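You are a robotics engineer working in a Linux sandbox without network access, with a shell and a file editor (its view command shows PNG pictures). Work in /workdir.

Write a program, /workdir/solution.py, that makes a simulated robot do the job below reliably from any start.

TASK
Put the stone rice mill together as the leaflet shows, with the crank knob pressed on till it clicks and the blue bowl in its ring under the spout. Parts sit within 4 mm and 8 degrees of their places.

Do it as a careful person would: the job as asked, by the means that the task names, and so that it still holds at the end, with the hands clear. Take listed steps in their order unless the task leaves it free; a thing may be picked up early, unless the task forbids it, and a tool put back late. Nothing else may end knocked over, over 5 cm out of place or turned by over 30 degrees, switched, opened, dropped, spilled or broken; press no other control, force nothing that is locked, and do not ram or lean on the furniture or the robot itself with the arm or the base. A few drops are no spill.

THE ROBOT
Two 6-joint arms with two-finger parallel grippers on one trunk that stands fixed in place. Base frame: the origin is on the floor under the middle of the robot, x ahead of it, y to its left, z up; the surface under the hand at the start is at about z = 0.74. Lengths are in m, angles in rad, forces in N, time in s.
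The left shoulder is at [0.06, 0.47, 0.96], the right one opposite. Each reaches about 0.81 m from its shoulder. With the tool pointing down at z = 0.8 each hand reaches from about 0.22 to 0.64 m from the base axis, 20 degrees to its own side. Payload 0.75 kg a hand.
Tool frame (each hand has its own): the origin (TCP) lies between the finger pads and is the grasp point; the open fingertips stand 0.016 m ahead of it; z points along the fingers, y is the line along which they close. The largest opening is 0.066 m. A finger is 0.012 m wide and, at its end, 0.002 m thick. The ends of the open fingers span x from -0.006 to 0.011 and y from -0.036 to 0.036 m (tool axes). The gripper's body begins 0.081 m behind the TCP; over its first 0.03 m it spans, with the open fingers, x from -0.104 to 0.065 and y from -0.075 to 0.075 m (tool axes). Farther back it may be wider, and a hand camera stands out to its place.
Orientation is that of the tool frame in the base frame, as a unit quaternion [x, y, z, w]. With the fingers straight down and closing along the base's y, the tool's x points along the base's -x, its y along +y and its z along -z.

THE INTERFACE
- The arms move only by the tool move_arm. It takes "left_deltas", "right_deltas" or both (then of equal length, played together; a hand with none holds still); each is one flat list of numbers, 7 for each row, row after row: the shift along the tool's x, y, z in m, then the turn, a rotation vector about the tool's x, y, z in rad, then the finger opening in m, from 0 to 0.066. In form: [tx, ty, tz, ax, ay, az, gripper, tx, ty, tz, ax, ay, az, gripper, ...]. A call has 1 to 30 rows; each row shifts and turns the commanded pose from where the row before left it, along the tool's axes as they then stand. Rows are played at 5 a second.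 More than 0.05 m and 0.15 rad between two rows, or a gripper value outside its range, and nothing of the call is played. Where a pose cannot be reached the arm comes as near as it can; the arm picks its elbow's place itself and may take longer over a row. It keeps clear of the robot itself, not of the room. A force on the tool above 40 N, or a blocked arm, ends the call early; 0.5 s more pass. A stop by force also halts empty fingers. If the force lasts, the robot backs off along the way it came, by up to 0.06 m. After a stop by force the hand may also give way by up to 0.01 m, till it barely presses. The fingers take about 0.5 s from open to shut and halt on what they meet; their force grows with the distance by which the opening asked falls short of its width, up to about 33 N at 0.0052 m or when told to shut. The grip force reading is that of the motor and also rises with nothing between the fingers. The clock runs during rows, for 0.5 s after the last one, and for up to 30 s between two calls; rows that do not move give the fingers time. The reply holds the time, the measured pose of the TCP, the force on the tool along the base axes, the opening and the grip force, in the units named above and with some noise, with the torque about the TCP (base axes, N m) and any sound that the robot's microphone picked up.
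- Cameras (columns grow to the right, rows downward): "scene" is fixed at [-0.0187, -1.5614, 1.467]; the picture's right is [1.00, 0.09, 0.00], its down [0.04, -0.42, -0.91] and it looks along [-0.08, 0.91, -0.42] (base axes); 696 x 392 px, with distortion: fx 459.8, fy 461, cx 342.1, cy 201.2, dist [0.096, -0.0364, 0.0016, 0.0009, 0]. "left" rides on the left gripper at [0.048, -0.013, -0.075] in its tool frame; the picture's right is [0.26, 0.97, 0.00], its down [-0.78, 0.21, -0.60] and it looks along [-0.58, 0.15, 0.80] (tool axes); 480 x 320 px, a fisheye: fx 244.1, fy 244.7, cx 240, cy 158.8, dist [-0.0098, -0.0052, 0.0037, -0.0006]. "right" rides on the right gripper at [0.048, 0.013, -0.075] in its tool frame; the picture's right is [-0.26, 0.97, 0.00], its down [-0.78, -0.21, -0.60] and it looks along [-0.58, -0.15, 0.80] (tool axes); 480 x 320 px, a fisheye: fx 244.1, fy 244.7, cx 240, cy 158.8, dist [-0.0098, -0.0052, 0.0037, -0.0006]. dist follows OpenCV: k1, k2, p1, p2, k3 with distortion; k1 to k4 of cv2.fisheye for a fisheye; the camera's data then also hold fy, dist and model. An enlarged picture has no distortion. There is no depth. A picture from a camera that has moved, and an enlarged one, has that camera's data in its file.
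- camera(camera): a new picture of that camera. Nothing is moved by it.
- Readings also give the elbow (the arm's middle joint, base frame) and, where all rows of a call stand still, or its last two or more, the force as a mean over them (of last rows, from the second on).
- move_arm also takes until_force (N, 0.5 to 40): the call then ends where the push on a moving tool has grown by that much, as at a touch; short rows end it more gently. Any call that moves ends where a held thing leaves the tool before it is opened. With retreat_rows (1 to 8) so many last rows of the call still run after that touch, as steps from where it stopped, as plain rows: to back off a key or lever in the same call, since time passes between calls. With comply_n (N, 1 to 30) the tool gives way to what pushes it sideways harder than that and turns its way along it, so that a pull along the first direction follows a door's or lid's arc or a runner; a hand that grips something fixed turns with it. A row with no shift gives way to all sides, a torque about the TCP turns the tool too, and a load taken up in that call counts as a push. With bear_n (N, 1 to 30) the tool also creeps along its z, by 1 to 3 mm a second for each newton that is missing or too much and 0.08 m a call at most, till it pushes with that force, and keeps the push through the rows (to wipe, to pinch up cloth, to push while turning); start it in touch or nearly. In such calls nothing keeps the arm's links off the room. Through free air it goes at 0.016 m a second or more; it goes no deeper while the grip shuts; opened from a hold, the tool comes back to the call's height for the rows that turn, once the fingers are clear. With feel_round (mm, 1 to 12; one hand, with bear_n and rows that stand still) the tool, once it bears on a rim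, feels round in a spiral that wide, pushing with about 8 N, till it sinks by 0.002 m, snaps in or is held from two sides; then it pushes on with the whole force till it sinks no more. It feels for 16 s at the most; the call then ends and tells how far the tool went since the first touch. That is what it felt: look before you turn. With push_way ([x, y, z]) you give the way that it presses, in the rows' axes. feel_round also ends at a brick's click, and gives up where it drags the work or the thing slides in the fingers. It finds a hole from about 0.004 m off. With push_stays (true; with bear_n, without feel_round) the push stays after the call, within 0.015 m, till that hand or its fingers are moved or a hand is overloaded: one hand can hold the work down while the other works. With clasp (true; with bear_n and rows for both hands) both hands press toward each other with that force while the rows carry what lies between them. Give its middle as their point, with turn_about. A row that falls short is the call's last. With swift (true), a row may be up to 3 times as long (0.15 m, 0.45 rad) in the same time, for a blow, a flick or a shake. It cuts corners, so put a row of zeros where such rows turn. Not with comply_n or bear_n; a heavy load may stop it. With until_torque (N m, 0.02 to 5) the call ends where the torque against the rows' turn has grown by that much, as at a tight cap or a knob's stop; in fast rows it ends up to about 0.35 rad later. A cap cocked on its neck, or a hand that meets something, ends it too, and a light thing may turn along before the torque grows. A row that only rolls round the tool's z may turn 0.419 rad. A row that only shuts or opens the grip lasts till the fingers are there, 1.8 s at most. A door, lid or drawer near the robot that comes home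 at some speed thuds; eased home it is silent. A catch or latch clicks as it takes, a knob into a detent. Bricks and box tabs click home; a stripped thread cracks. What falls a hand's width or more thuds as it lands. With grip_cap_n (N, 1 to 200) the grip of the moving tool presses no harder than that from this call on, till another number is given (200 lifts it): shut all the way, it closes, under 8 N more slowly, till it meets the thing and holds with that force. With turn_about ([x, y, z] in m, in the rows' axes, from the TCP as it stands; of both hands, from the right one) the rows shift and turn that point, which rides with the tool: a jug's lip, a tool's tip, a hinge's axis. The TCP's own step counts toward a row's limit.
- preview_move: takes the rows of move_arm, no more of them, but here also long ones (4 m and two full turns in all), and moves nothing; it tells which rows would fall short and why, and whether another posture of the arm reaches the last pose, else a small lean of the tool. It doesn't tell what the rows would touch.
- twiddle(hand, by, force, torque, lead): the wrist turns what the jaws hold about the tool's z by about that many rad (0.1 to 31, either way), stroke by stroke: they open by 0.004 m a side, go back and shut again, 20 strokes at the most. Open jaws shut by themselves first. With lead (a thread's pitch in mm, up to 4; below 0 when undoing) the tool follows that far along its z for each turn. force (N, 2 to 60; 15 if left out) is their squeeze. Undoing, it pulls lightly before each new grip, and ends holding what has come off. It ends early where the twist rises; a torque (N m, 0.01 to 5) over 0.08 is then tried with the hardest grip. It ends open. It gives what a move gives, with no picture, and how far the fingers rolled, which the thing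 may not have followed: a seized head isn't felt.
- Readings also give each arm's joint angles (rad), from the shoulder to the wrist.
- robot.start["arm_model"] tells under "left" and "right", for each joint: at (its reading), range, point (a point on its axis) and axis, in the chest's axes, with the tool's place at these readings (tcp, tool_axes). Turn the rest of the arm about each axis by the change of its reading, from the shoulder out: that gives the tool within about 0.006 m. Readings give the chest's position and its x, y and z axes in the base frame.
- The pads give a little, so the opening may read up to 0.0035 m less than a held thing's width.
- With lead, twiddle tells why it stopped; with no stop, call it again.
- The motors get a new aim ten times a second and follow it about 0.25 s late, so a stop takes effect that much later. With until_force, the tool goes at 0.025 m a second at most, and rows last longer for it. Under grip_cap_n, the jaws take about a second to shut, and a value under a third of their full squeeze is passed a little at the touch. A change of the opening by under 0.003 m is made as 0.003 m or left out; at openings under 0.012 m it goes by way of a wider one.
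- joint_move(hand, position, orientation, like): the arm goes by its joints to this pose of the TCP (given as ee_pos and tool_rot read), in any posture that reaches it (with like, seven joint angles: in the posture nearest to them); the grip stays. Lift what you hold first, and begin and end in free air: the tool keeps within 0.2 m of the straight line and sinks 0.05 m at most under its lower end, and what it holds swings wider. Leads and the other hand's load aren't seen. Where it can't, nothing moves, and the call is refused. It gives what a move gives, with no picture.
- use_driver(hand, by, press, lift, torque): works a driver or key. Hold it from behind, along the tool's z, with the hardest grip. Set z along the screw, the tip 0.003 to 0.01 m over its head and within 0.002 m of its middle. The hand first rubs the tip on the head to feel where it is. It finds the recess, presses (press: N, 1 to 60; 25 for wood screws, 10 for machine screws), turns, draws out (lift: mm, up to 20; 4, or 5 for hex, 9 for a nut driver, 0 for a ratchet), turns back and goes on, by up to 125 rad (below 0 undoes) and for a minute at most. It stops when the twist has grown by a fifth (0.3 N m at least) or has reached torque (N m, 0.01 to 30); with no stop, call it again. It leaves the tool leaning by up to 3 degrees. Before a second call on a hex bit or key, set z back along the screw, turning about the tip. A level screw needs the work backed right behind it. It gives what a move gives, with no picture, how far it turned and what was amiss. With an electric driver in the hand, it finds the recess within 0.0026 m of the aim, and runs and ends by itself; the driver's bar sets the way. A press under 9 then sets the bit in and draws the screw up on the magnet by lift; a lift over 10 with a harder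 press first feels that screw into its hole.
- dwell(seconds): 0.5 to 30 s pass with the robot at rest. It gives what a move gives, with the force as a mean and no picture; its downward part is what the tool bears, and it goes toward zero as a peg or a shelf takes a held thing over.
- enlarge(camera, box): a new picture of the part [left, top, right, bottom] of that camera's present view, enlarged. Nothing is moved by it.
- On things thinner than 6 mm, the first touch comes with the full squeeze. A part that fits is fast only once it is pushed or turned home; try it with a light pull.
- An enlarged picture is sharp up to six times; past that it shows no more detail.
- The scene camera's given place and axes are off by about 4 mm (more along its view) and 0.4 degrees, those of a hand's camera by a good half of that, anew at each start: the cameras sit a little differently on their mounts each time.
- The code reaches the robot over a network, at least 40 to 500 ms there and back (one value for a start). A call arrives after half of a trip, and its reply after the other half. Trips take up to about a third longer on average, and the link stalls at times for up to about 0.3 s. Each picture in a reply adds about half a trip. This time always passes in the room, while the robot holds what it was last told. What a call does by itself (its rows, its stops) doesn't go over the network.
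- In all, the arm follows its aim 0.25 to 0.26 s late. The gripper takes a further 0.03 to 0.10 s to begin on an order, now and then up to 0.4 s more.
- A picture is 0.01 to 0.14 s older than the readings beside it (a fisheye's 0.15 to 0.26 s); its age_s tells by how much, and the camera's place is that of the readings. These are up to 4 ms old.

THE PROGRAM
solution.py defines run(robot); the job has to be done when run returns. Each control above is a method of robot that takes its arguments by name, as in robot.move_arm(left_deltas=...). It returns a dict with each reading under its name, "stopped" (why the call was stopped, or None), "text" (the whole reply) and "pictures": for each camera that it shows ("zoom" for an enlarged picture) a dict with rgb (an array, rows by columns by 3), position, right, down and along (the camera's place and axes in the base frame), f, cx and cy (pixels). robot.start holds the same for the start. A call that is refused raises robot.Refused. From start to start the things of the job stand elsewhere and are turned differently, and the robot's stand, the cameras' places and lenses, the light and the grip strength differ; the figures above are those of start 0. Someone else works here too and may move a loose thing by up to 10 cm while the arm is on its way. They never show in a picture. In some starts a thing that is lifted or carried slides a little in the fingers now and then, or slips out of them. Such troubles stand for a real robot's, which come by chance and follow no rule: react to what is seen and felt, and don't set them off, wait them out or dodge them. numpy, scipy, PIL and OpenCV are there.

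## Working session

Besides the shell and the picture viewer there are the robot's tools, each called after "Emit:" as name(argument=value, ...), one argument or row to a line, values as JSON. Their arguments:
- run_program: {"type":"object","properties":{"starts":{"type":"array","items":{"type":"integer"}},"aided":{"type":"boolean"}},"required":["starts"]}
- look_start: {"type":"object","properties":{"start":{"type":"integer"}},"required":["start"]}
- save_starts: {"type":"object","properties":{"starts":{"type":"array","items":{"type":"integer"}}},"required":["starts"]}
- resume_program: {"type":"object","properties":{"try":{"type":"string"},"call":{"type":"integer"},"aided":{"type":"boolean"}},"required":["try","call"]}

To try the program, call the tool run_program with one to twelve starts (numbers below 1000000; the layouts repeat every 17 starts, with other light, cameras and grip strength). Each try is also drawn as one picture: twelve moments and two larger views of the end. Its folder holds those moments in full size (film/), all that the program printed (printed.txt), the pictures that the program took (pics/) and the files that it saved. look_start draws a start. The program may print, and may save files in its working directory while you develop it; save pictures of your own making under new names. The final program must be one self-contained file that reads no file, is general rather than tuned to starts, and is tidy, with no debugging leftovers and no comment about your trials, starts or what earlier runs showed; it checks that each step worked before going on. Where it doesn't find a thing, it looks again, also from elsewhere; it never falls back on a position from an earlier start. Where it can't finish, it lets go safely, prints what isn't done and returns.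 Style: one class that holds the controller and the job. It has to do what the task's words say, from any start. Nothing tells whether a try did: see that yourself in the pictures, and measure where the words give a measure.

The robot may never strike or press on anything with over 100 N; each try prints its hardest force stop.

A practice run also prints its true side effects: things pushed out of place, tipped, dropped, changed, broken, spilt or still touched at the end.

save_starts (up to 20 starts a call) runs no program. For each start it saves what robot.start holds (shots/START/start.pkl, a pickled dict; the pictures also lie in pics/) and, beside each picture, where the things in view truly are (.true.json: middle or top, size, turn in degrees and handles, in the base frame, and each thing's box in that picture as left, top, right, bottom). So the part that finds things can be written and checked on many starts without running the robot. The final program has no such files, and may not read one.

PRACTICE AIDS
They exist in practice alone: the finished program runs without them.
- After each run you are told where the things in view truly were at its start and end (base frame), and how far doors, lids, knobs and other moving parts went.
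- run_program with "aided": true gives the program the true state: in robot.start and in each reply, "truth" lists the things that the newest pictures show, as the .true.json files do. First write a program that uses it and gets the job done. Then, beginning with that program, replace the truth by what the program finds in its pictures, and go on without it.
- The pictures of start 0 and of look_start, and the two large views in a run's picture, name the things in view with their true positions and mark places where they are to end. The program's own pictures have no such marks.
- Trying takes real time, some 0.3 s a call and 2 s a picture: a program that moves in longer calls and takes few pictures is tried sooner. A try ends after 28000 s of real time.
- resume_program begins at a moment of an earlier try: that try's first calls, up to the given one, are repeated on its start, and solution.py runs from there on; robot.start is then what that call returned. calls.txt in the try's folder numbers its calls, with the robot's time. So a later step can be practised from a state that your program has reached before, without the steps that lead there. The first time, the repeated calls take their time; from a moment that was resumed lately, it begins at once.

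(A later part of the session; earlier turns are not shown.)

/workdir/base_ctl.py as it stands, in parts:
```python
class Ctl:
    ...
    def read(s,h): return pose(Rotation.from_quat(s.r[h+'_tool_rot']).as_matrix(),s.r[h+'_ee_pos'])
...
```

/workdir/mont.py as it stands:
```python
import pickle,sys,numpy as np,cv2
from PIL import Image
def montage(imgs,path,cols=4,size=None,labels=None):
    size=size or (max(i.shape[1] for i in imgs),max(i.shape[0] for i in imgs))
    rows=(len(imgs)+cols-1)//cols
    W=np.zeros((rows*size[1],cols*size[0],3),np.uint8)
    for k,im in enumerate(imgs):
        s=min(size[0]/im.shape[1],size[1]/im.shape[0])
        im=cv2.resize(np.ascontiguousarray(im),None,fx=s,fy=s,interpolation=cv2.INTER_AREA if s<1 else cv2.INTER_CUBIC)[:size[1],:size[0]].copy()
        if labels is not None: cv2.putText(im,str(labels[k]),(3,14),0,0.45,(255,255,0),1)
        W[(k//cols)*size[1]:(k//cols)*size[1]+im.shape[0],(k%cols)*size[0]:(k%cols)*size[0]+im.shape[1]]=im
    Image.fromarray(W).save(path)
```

View /tmp/a.png

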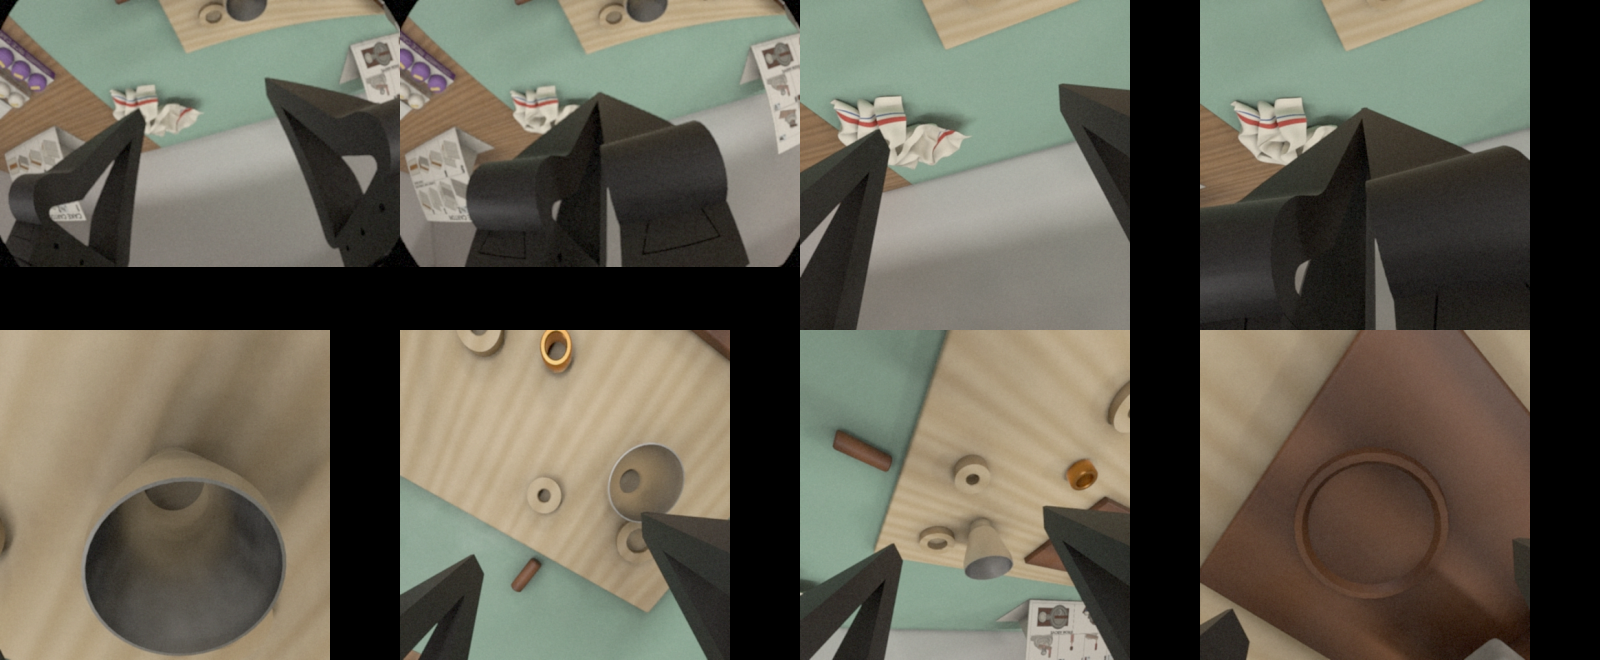

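View /tmp/b.png

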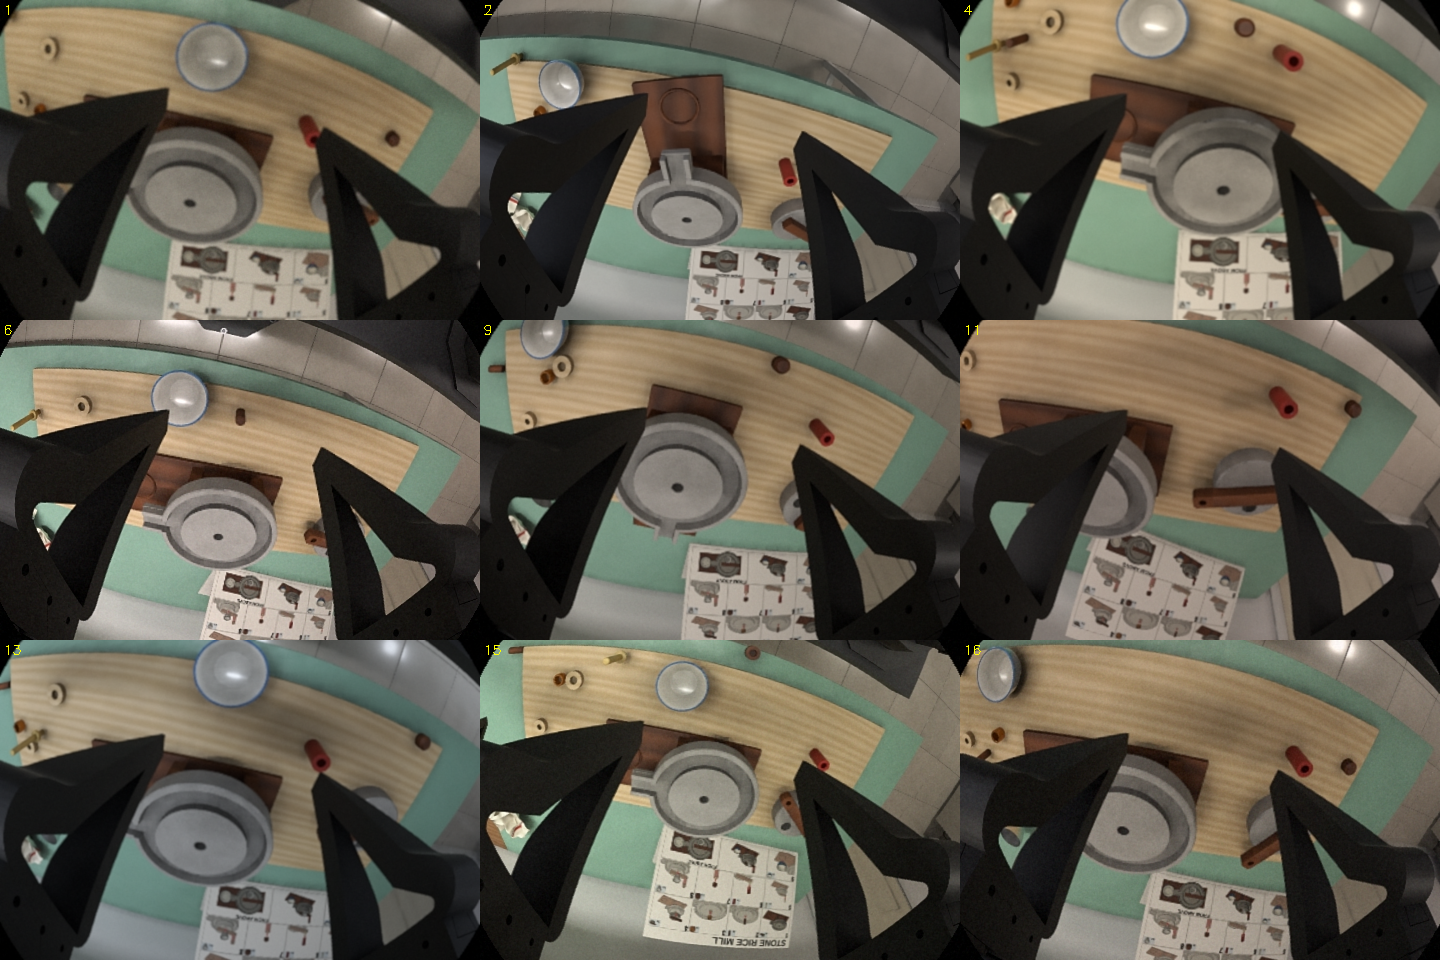

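```bash
mkdir -p /workdir/src && cd /workdir/src && cat > a_geometry.py <<'E'
"""Puts the stone rice mill together with two arms and their hand cameras.

The cameras find every thing by fitting the outline of its known shape to the
edges in their pictures. The arms first calibrate themselves on the mill base.
Each part is then carried to its place, by way of the board where it has to
change hands or be stood up, lined up by both cameras and lowered by feel.
"""
import heapq
from itertools import product
from types import SimpleNamespace as Record

import cv2
import numpy as np
from scipy.optimize import least_squares
from scipy.spatial import ConvexHull
from scipy.spatial.transform import Rotation

MM = 0.001
DEG = np.pi / 180
X, Y, Z = np.eye(3)


# ---------------------------------------------------------------- geometry

def norm(v):
    return np.linalg.norm(v, axis=-1)


def unit(v):
    return v / (norm(v)[..., None] + 1e-12)


def wrap(angle):
    return (angle + np.pi) % (2 * np.pi) - np.pi


def shift(offset):
    """Pose, or stack of poses, that only shifts."""
    offset = np.asarray(offset, float)
    T = np.zeros(offset.shape[:-1] + (4, 4)) + np.eye(4)
    T[..., :3, 3] = offset
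    return T


def turn(vector):
    """Pose, or stack of poses, that only turns by a rotation vector."""
    vector = np.asarray(vector, float)
    T = shift(0 * vector)
    T[..., :3, :3] = Rotation.from_rotvec(vector.reshape(-1, 3)).as_matrix().reshape(vector.shape + (3,))
    return T


def spin(axis, angle):
    return turn(np.multiply.outer(angle, axis))


def twist(motion, pivot):
    """Pose that turns about the pivot by motion[:3] and shifts by motion[3:]."""
    return shift(pivot + motion[..., 3:]) @ turn(motion[..., :3]) @ shift(-pivot)


def inverse(T):
    return np.linalg.inv(T)


def origin(T):
    return T[..., :3, 3]


def rotation_vector(T):
    return Rotation.from_matrix(T[..., :3, :3]).as_rotvec()


def rotate(T, vectors):
    return vectors @ np.swapaxes(T[..., :3, :3], -1, -2)


def apply(T, points):
    points = np.asarray(points, float)
    return rotate(T, points) + (origin(T) if points.ndim == 1 else origin(T)[..., None, :])


def heading(vector):
    return np.arctan2(vector[..., 1], vector[..., 0])


def angle_between(a, b):
    return np.arctan2(norm(np.cross(a, b)), np.sum(a * b, axis=-1))


def turn_onto(a, b):
    """Shortest turn that brings direction a onto direction b."""
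    return spin(unit(np.cross(a, b)), angle_between(a, b))


def grid(*axes):
    return np.stack(np.meshgrid(*axes, indexing='ij'), -1).reshape(-1, len(axes))


def span(reach, step):
    """Values about zero, at most one step apart, out to the reach on both sides."""
    return np.linspace(-reach, reach, 2 * int(np.ceil(reach / step)) + 1)


# -------------------------------------------------------------- kinematics

HANDS = ('left', 'right')
SHOULDER = {'left': np.array([0.06, 0.47, 0.96]), 'right': np.array([0.06, -0.47, 0.96])}
UPPER_ARM, FOREARM, HAND_LENGTH = np.array([0.0595, 0.0, 0.3]), 0.3, 0.1998
JOINT_LOW = np.array([-2.5, -1.7, 0.45, -2.2, 0.25, -2.85])
JOINT_HIGH = np.array([2.5, 1.15, 2.9, 2.2, 2.05, 2.85])


def other(hand):
    return 'left' if hand == 'right' else 'right'


def arm_frames(hand, q):
    """Poses of the elbow, the wrist and the tool at the joint angles q."""
    elbow = shift(SHOULDER[hand]) @ spin(Z, q[..., 0]) @ spin(Y, q[..., 1]) @ shift(UPPER_ARM)
    wrist = elbow @ spin(Y, q[..., 2]) @ shift(FOREARM * Z)
    tool = wrist @ spin(Z, q[..., 3]) @ spin(Y, q[..., 4]) @ spin(Z, q[..., 5]) @ shift(HAND_LENGTH * Z)
    return elbow, wrist, tool


def forward(hand, q):
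    return arm_frames(hand, q)[2]


def joints(hand, T):
    """Joint angles for the tool pose T; the arm is stretched out where T is too far."""
    wrist = origin(T) - HAND_LENGTH * T[..., :3, 2] - SHOULDER[hand]
    upper, crook = norm(UPPER_ARM), np.arctan2(UPPER_ARM[0], UPPER_ARM[2])
    bend = np.arccos(np.clip((norm(wrist) ** 2 - upper ** 2 - FOREARM ** 2) / (2 * upper * FOREARM), -1, 1))
    waist = heading(wrist)
    lean = (np.arctan2(norm(wrist[..., :2]), wrist[..., 2])
            - np.arctan2(FOREARM * np.sin(bend), upper + FOREARM * np.cos(bend)))
    M = spin(Y, -lean - bend) @ spin(Z, -waist) @ T
    return np.stack([waist, lean - crook, bend + crook, heading(M[..., :3, 2]),
                     np.arccos(np.clip(M[..., 2, 2], -1, 1)), np.arctan2(M[..., 2, 1], -M[..., 2, 0])], -1)


def joint_room(q):
    """How far the nearest joint is from the end of its working range."""
    return np.minimum(q - JOINT_LOW, JOINT_HIGH - q).min(-1)
E
cat > b_shapes.py <<'E'


# ------------------------------------------------------------------ shapes

def lathe(profile, x=0.0, y=0.0):
    """Round solid from its (radius, height) corners in mm, counter-clockwise."""
    corners = np.array(profile, float) * MM
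    sides = np.roll(corners, -1, 0) - corners
    at = np.array([x, y, 0]) * MM
    middle = (corners[:, 1].min() + corners[:, 1].max()) / 2
    return Record(round=True, at=at, corners=corners, sides=sides, normals=unit(sides[:, ::-1] * [1, -1]),
                  middle=at + middle * Z, radius=norm(corners - [0, middle]).max())


def hull(corners):
    """Convex solid from its corners in mm."""
    corners = np.array(corners, float) * MM
    mesh = ConvexHull(corners)
    edges = [(*corners[np.intersect1d(mesh.simplices[a], mesh.simplices[b])], *mesh.equations[[a, b], :3])
             for a, row in enumerate(mesh.neighbors) for b in row
             if a < b and mesh.equations[a, :3] @ mesh.equations[b, :3] < 0.95]
    middle = (corners.min(0) + corners.max(0)) / 2
    return Record(round=False, planes=np.unique(mesh.equations.round(7), axis=0), edges=edges,
                  middle=middle, radius=norm(corners - middle).max())


def block(xs, ys, zs):
    return hull(list(product(xs, ys, zs)))


def finger(side, opening):
    """One finger in the tool frame, as two stacked solids."""
    sections = [((-3.5, 7.5), 2, 17), ((-17, 30), 28, -45), ((-20, 32), 44, -81)]
    rings = [[(x, side * (opening / MM / 2 + y), z) for x in xs for y in (0, thick)] for xs, thick, z in sections]
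    return [hull(rings[0] + rings[1]), hull(rings[1] + rings[2])]


def solid_rim(solid, eye, step):
    """Points, tangents and outward normals along the edges of a solid that face the eye."""
    pieces = []

    def add_line(start, end, normal):
        count = max(1, int(norm(end - start) / step))
        along = (np.arange(count)[:, None] + 0.5) / count
        pieces.append((start + along * (end - start), unit(end - start) + 0 * along, unit(normal) + 0 * along))

    if not solid.round:
        for start, end, a, b in solid.edges:
            if max(a @ (eye - start), b @ (eye - start)) > 0:
                add_line(start, end, a + b)
        return pieces
    eye = eye - solid.at
    reach, bearing = norm(eye[:2]) + 1e-9, heading(eye)
    for i, (r, z) in enumerate(solid.corners):
        before, after = solid.normals[i - 1], solid.normals[i]
        if r > 0:
            count = max(12, int(2 * np.pi * r / step))
            angle = (np.arange(count) + 0.37 * i) * 2 * np.pi / count
            a, b = (n[0] * (reach * np.cos(angle - bearing) - r) + n[1] * (eye[2] - z) > 0 for n in (before, after))
            angle = angle[(a != b) | (a & b & (before @ after < 0.9))]
            out, mean = np.c_[np.cos(angle), np.sin(angle), 0 * angle], unit(before + after)
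            pieces.append((solid.at + r * out + z * Z, out @ np.array([Y, -X, Z]), mean[0] * out + mean[1] * Z))
        grazing = (after[0] * r + after[1] * (z - eye[2])) / (after[0] * reach) if after[0] > 0.02 else 1
        if abs(grazing) < 1:
            for angle in bearing + np.arccos(grazing) * np.array([1, -1]):
                plane = np.array([[np.cos(angle), np.sin(angle), 0], Z])
                start = solid.at + solid.corners[i] @ plane
                add_line(start, start + solid.sides[i] @ plane, after @ plane)
    return pieces


def solid_hit(solid, starts, ways):
    """Least t > 0 at which each ray start + t * way meets the solid."""
    with np.errstate(all='ignore'):
        if not solid.round:
            closing = ways @ solid.planes[:, :3].T + 1e-12
            t = -(starts @ solid.planes[:, :3].T + solid.planes[:, 3]) / closing
            enter, leave = np.where(closing < 0, t, 0).max(1), np.where(closing > 0, t, np.inf).min(1)
            return np.where(leave > np.maximum(enter, 0), np.maximum(enter, 0), np.inf)
        (r, z), (dr, dz) = solid.corners.T, solid.sides.T
        (px, py, pz), (wx, wy, wz) = (starts - solid.at).T[..., None], ways.T[..., None]
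        flat, slope = abs(dz) < 1e-6, dr / dz
        level = r + slope * (pz - z)
        a, b = wx ** 2 + wy ** 2 - (slope * wz) ** 2, px * wx + py * wy - level * slope * wz
        root = np.sqrt(b ** 2 - a * (px ** 2 + py ** 2 - level ** 2))
        t = np.where(flat, (z - pz) / wz, np.array([-b - root, -b + root]) / a)
        along = np.where(flat, (np.hypot(px + t * wx, py + t * wy) - r) / dr, (pz + t * wz - z) / dz)
        return np.where((t > 0) & (along >= 0) & (along <= 1) & (2 * r + dr > 0), t, np.inf).min((0, 2))


def solid_distance(solid, points):
    """Distance of each point from the solid, below zero inside it."""
    if not solid.round:
        return (points @ solid.planes[:, :3].T + solid.planes[:, 3]).max(1)
    local = points - solid.at
    r, z = norm(local[:, :2])[:, None] - solid.corners[:, 0], local[:, 2:] - solid.corners[:, 1]
    dr, dz = solid.sides.T
    along = np.clip((r * dr + z * dz) / (dr ** 2 + dz ** 2), 0, 1)
    crossings = ((z > 0) != (z > dz)) & ((z * dr - r * dz) * dz > 0)
    return np.hypot(r - along * dr, z - along * dz).min(1) * np.where(crossings.sum(1) % 2, -1, 1)


def hit(body, starts, ways):
    """Least t > 0 at which each ray start + t * way, in the base frame, meets the body."""
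    back = inverse(body.pose)
    starts, ways = apply(back, starts + 0 * ways), rotate(back, ways)
    t = np.full(len(ways), np.inf)
    for solid in body.shape:
        near = norm(np.cross(solid.middle - starts, unit(ways))) < solid.radius
        if near.any():
            t[near] = np.minimum(t[near], solid_hit(solid, starts[near], ways[near]))
    return t


def distance(bodies, points, limit):
    """Distance of each point from the nearest of the bodies, up to the limit."""
    flat = points.reshape(-1, 3)
    least = np.full(len(flat), limit)
    for body in bodies:
        local = apply(inverse(body.pose), flat)
        for solid in body.shape:
            offset = local - solid.middle
            near = np.flatnonzero(np.einsum('ij,ij->i', offset, offset) < (solid.radius + limit) ** 2)
            if len(near):
                least[near] = np.minimum(least[near], solid_distance(solid, local[near]))
    return least.reshape(points.shape[:-1])


def skin(shape, step):
    """Points spread over the edges and round faces of a shape."""
    points = []
    for solid in shape:
        if not solid.round:
            points += [np.linspace(a, b, int(norm(b - a) / step) + 2) for a, b, _, _ in solid.edges]
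            continue
        for corner, side in zip(solid.corners, solid.sides):
            for r, z in corner + np.arange(0, 1, step / norm(side))[:, None] * side:
                angle = np.linspace(0, 2 * np.pi, max(8, int(2 * np.pi * r / step)), endpoint=False)
                points.append(solid.at + np.c_[r * np.cos(angle), r * np.sin(angle), z + 0 * angle])
    points = np.concatenate(points)
    return points[np.unique((points / step * 1.5).round(), axis=0, return_index=True)[1]]


# The mill's frame lies on the board under the pivot, with x toward the spout.
BASIN = lathe([(0, 71), (91, 71), (100, 79), (100, 111.5), (91, 111.5), (88, 98), (64, 98), (64, 112),
               (9.25, 112), (8.25, 111), (8.25, 90), (0, 90)])
MILL = [BASIN, block((-105, 220), (-75, 75), (0, 11)),
        lathe([(29.7, 11), (33, 11), (33, 15.5), (29.7, 15.5)], x=169),
        block((96, 137), (-22, 22), (84, 95)), block((96, 135), (13, 22), (95, 108)),
        block((96, 135), (-22, -13), (95, 108)),
        block((45, 66), (-68, 68), (11, 71)), block((-66, -45), (-68, 68), (11, 71))]
BOARD = [block((-420, 420), (-180, 180), (-12, 0))]
GRIPPER_BODY = [block((-104, 65), (-75, 75), (-111, -81)), block((-45, 85), (-50, 50), (-150, -111))]
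E
cat > c_vision.py <<'E'


# ------------------------------------------------------------------ vision

def project(view, points):
    local = apply(inverse(view.pose), points)
    return view.centre + view.focal * local[..., :2] / np.maximum(local[..., 2:], 1e-3)


def rays(view, pixels):
    return rotate(view.pose, np.c_[(pixels - view.centre) / view.focal, np.ones(len(pixels))])


def in_picture(view, pixels, border=4):
    return ((pixels > border) & (pixels < np.array(view.image.shape[1::-1]) - 1 - border)).all(-1)


def pixel_size(view, point):
    return norm(point - origin(view.pose)) / view.focal[0]


def middle_of(body):
    return apply(body.pose, body.shape[0].middle)


def outline(body, view, others=(), spacing=5.0):
    """Points and tangents of the body's edges that the view shows, some pixels apart."""
    eye = origin(view.pose)
    step = spacing * pixel_size(view, middle_of(body))
    pieces = [piece for solid in body.shape for piece in solid_rim(solid, apply(inverse(body.pose), eye), step)]
    points, tangents, normals = (rotate(body.pose, np.concatenate(column)) for column in zip(*pieces))
    points = points + origin(body.pose)
    seen = np.flatnonzero(in_picture(view, project(view, points), -60))
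    for blocker in (body, *others, *view.blockers):
        starts = points[seen] + 0.3 * MM * normals[seen]
        seen = seen[hit(blocker, starts, eye - starts) > 1]
    return points[seen], tangents[seen]


def edge_directions(view, blur):
    """Picture of the edges' directions, as the cosine and sine of twice their angle."""
    if blur not in view.directions:
        log = np.log(view.image)
        dx, dy = cv2.Sobel(log, -1, 1, 0) / 8, cv2.Sobel(log, -1, 0, 1) / 8
        power = (dx ** 2 + dy ** 2).sum(2) + 0.03 ** 2
        field = np.dstack([(dy ** 2 - dx ** 2).sum(2) / power, -2 * (dx * dy).sum(2) / power])
        view.directions[blur] = cv2.GaussianBlur(field, (0, 0), blur) * (1 + blur) / 2
    return view.directions[blur]


def agreement(view, points, tangents, motions, blur):
    """For each motion, how well the moved outline runs along the picture's edges."""
    field, scores = edge_directions(view, blur), []
    for chunk in np.array_split(motions, 1 + len(motions) * len(points) // 200000):
        pixels = project(view, apply(chunk, points))
        dx, dy = np.moveaxis(unit(project(view, apply(chunk, points + 0.1 * MM * tangents)) - pixels), -1, 0)
        shown = in_picture(view, pixels)
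        column, row = np.moveaxis(np.where(shown[..., None], pixels + 0.5, 0).astype(int), -1, 0)
        found = field[row, column]
        scores.append((shown * (found[..., 0] * (dx ** 2 - dy ** 2) + found[..., 1] * 2 * dx * dy)).sum(1))
    return np.concatenate(scores)


def search(body, views, motions, others=(), blur=2.0):
    """Moves the body by the one of the motions that suits the views best; gives its score."""
    outlines = [outline(body, view, others, 8.0) for view in views]
    scores = sum(agreement(view, *line, motions, blur) for view, line in zip(views, outlines))
    body.pose = motions[scores.argmax()] @ body.pose
    return scores.max() / max(1, sum(len(points) for points, _ in outlines))


def nearby_edges(view, pixels, normals, reach):
    """Offsets and contrasts of the three strongest edges along each normal."""
    offsets = np.arange(-reach - 1, reach + 1.01, 0.5)
    lines = (pixels[:, None] + offsets[:, None] * normals[:, None]).astype(np.float32)
    aside = (normals[:, None, ::-1] * [1, -1]).astype(np.float32)
    colours = sum(cv2.remap(view.image, lines + gap * aside, None, cv2.INTER_LINEAR,
                            borderMode=cv2.BORDER_REPLICATE) for gap in (-1.5, 0, 1.5))
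    slope = norm(colours[:, 2:] - colours[:, :-2])
    peaks = np.where((slope[:, 1:-1] > slope[:, :-2]) & (slope[:, 1:-1] >= slope[:, 2:]), slope[:, 1:-1], 0)
    line, best = np.arange(len(pixels))[:, None], np.argsort(-peaks, 1)[:, :3]
    a, b, c = (slope[line, best + i] for i in range(3))
    return (offsets[best + 2] + 0.25 * np.clip((a - c) / (a - 2 * b + c - 1e-9), -1, 1),
            peaks[line, best] / colours[line, best + 2].mean(2))


def slack(turns, shifts, frame=np.eye(4)):
    """Columns of the likely errors of a pose: turns about, and shifts along, the frame's axes."""
    sizes = np.r_[turns * np.ones(3), shifts * np.ones(3)]
    return (np.kron(np.eye(2), frame[:3, :3]) * sizes)[:, sizes > 0]


def fit(loose, views, others=(), view_slack=slack(0.15 * DEG, 0.4 * MM)):
    """Fits bodies, given with their slack, to the edges in the views, which give a little too.

    Each body is left with its new pose, the share of its outline that lies on an edge
    (match), the number of outline points in view (seen) and the error left (doubt).
    """
    bodies = [body for body, _ in loose]
    views = [Record(**vars(view)) for view in views]
    items = bodies + views
    bases = [basis for _, basis in loose] + [view_slack] * len(views)
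    pivots = [middle_of(body) for body in bodies] + [origin(view.pose) for view in views]
    first = [item.pose for item in items]
    ends = np.cumsum([0] + [basis.shape[1] for basis in bases])
    state = np.zeros(ends[-1])
    for reach, spread in ((7, 2.5), (5, 1.4), (3, 0.8), (3, 0.7)):
        rows, found, owners = [np.zeros((0, len(state)))], [np.zeros((2, 0, 3))], [np.zeros(0)]
        for (b, body), (v, view) in product(enumerate(bodies), enumerate(views, len(bodies))):
            points, tangents = outline(body, view, [*others, *(rest for rest in bodies if rest is not body)])
            shown = in_picture(view, project(view, points))
            if not shown.any():
                continue
            points, tangents = points[shown], tangents[shown]
            pixels = project(view, points)
            normals = unit(project(view, points + 0.1 * MM * tangents) - pixels)[:, ::-1] * [1, -1]
            pull = np.stack([((project(view, points + 1e-5 * axis) - pixels) * normals).sum(1) / 1e-5
                             for axis in (X, Y, Z)], 1)
            row = np.zeros((len(points), len(state)))
            for i, sign in ((b, 1), (v, -1)):
                row[:, ends[i]:ends[i + 1]] = sign * np.c_[np.cross(points - pivots[i], pull), pull] @ bases[i]
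            rows.append(row)
            found.append(nearby_edges(view, pixels, normals, reach))
            owners.append(np.full(len(points), b))
        rows, owners, (offsets, contrasts) = np.concatenate(rows), np.concatenate(owners), np.concatenate(found, 1)
        step = np.zeros(len(state))
        for _ in range(8):
            likely = np.minimum(contrasts / 0.08, 1) ** 2 * np.exp(-((offsets - (rows @ step)[:, None]) / spread) ** 2 / 2)
            total = likely.sum(1) + 1e-9
            weights = total / (total + 0.08)
            weighted = rows.T * weights / (2 * spread) ** 2
            information = weighted @ rows + np.eye(len(state))
            step = np.linalg.solve(information, weighted @ ((likely * offsets).sum(1) / total) - state)
        state += step
        for i, item in enumerate(items):
            item.pose = twist(bases[i] @ state[ends[i]:ends[i + 1]], pivots[i]) @ first[i]
    covariance = np.linalg.inv(information)
    for b, body in enumerate(bodies):
        body.seen = int((owners == b).sum())
        body.match = weights[owners == b].sum() / max(1, body.seen)
        body.doubt = bases[b] @ covariance[ends[b]:ends[b + 1], ends[b]:ends[b + 1]] @ bases[b].T
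E
cd /workdir && cat > dev.py <<'E'
import sys,pickle,numpy as np,cv2
sys.path.insert(0,'/workdir')
from mont import montage
np.set_printoptions(precision=2,suppress=True,linewidth=170)
def load(parts='abcdef'):
    import glob
    g={}
    exec(''.join(open(f).read() for f in sorted(glob.glob('/workdir/src/[%s]_*.py'%parts))),g);return g
def draw(g,view,bodies,S=1.0,others=(),gamma=0.75,cols=((0,255,0),(255,0,255),(0,255,255),(255,255,0)),spacing=5):
    img=np.clip(255*(np.clip(view.image-12,0,255)/255.)**gamma,0,255).astype(np.uint8)
    img=cv2.resize(img,None,fx=S,fy=S,interpolation=cv2.INTER_CUBIC)
    for k,b in enumerate(bodies):
        P,_=g['outline'](b,view,[o for o in (*bodies,*others) if o is not b],spacing)
        for p in g['project'](view,P):
            x,y=int(round((p[0]+.5)*S-.5)),int(round((p[1]+.5)*S-.5))
            if 0<=x<img.shape[1]-1 and 0<=y<img.shape[0]-1: img[y:y+(2 if S>1.2 else 1),x:x+(2 if S>1.2 else 1)]=cols[k%len(cols)]
    return img
E
cat > /tmp/t.py <<'E'
from dev import *
globals().update(load('abc'));G=load('abc')
L=pickle.load(open('runs/006_start0/log.pkl','rb'))
def mk(p):
    T=np.eye(4);T[:3,:3]=np.c_[p['right'],p['down'],p['along']];T[:3,3]=p['position']
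    return Record(pose=T,focal=np.array([p['f'],p.get('fy',p['f'])]),centre=np.array([p['cx'],p['cy']]),image=cv2.GaussianBlur(p['rgb'].astype(np.float32)+12,(0,0),.7),directions={},blockers=[])
ims=[]
for i in (1,3,7,44,46,39):
    p=L[i];v=mk(p);h=p['cam'];s=p['state'];T=shift(s[h+'_ee_pos'])@turn(Rotation.from_quat(s[h+'_tool_rot']).as_rotvec())
    w=s[h+'_gripper_width'];b=Record(shape=finger(1,w)+finger(-1,w),pose=T)
    print(abs(forward(h,joints(h,T))-T).max(),joints(h,T),s[h+'_joint angles'],p['f'],p['cx'],p['cy'],p.get('fy'),p.keys() if i==1 else '')
    ims.append(draw(G,v,[b],gamma=.5,spacing=1))
montage(ims,'/tmp/a.png',3)
E
PYTHONPATH=. python3 /tmp/t.py
```

```text
Traceback (most recent call last):
  File "/tmp/t.py", line 1, in <module>
    from dev import *
  File "/workdir/dev.py", line 1, in <module>
    import sys,pickle,numpy as np,cv2
ModuleNotFoundError: No module named 'cv2'
```

View /tmp/a.png

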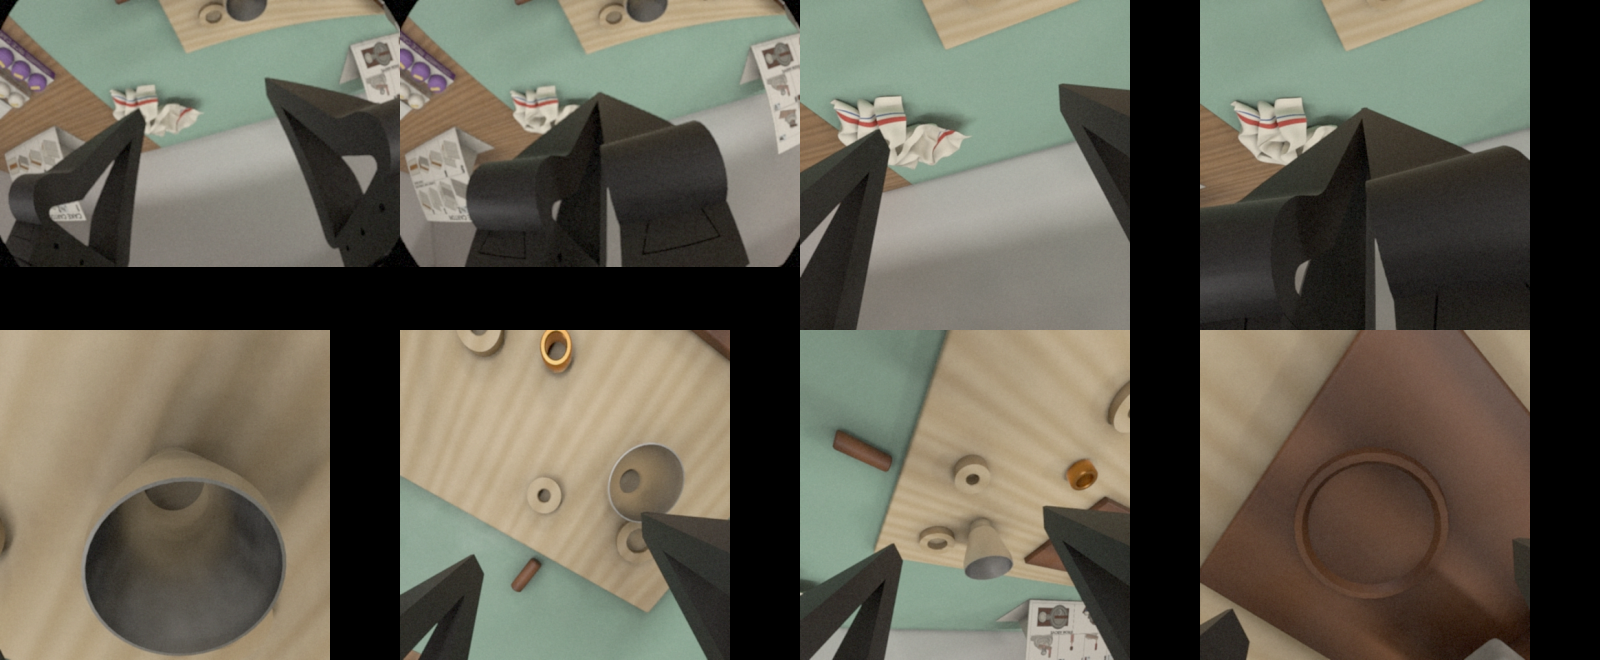

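```bash
cd /workdir && echo $PYTHONPATH && python3 - < /tmp/t.py
```

```text
2.220446049250313e-16 [ 0.06 -0.18  2.04 -0.03  0.77  0.08] [0.059, -0.176, 0.0, 2.044, -0.03, 0.771, 0.075] 403.0 239.8 236.9 None dict_keys(['position', 'right', 'down', 'along', 'f', 'cx', 'cy', 'age_s', 'rgb', 'cam', 'tag', 'state', 'cmd'])
3.3306690738754696e-16 [ 0.06 -0.17  2.04 -0.03  0.77  0.08] [0.061, -0.173, 0.0, 2.044, -0.03, 0.771, 0.079] 403.0 239.8 236.9 None 
2.220446049250313e-16 [ 0.06 -0.17  2.05 -0.03  0.76  0.08] [0.061, -0.171, 0.0, 2.046, -0.031, 0.766, 0.08] 403.0 239.8 236.9 None 
3.3306690738754696e-16 [-0.05 -0.17  2.05  0.01  0.76 -0.06] [0.054, -0.173, 0.0, 2.047, -0.012, 0.764, 0.068] 403.0 239.8 236.9 None 
2.220446049250313e-16 [-0.06 -0.17  2.05  0.01  0.76 -0.07] [0.054, -0.173, 0.0, 2.049, -0.012, 0.764, 0.072] 403.0 239.8 236.9 None 
3.3306690738754696e-16 [0.04 0.33 1.49 0.13 1.47 0.76] [0.04, 0.332, 0.0, 1.494, 0.129, 1.466, 0.761] 375.8 223.5 372.2 None 
```

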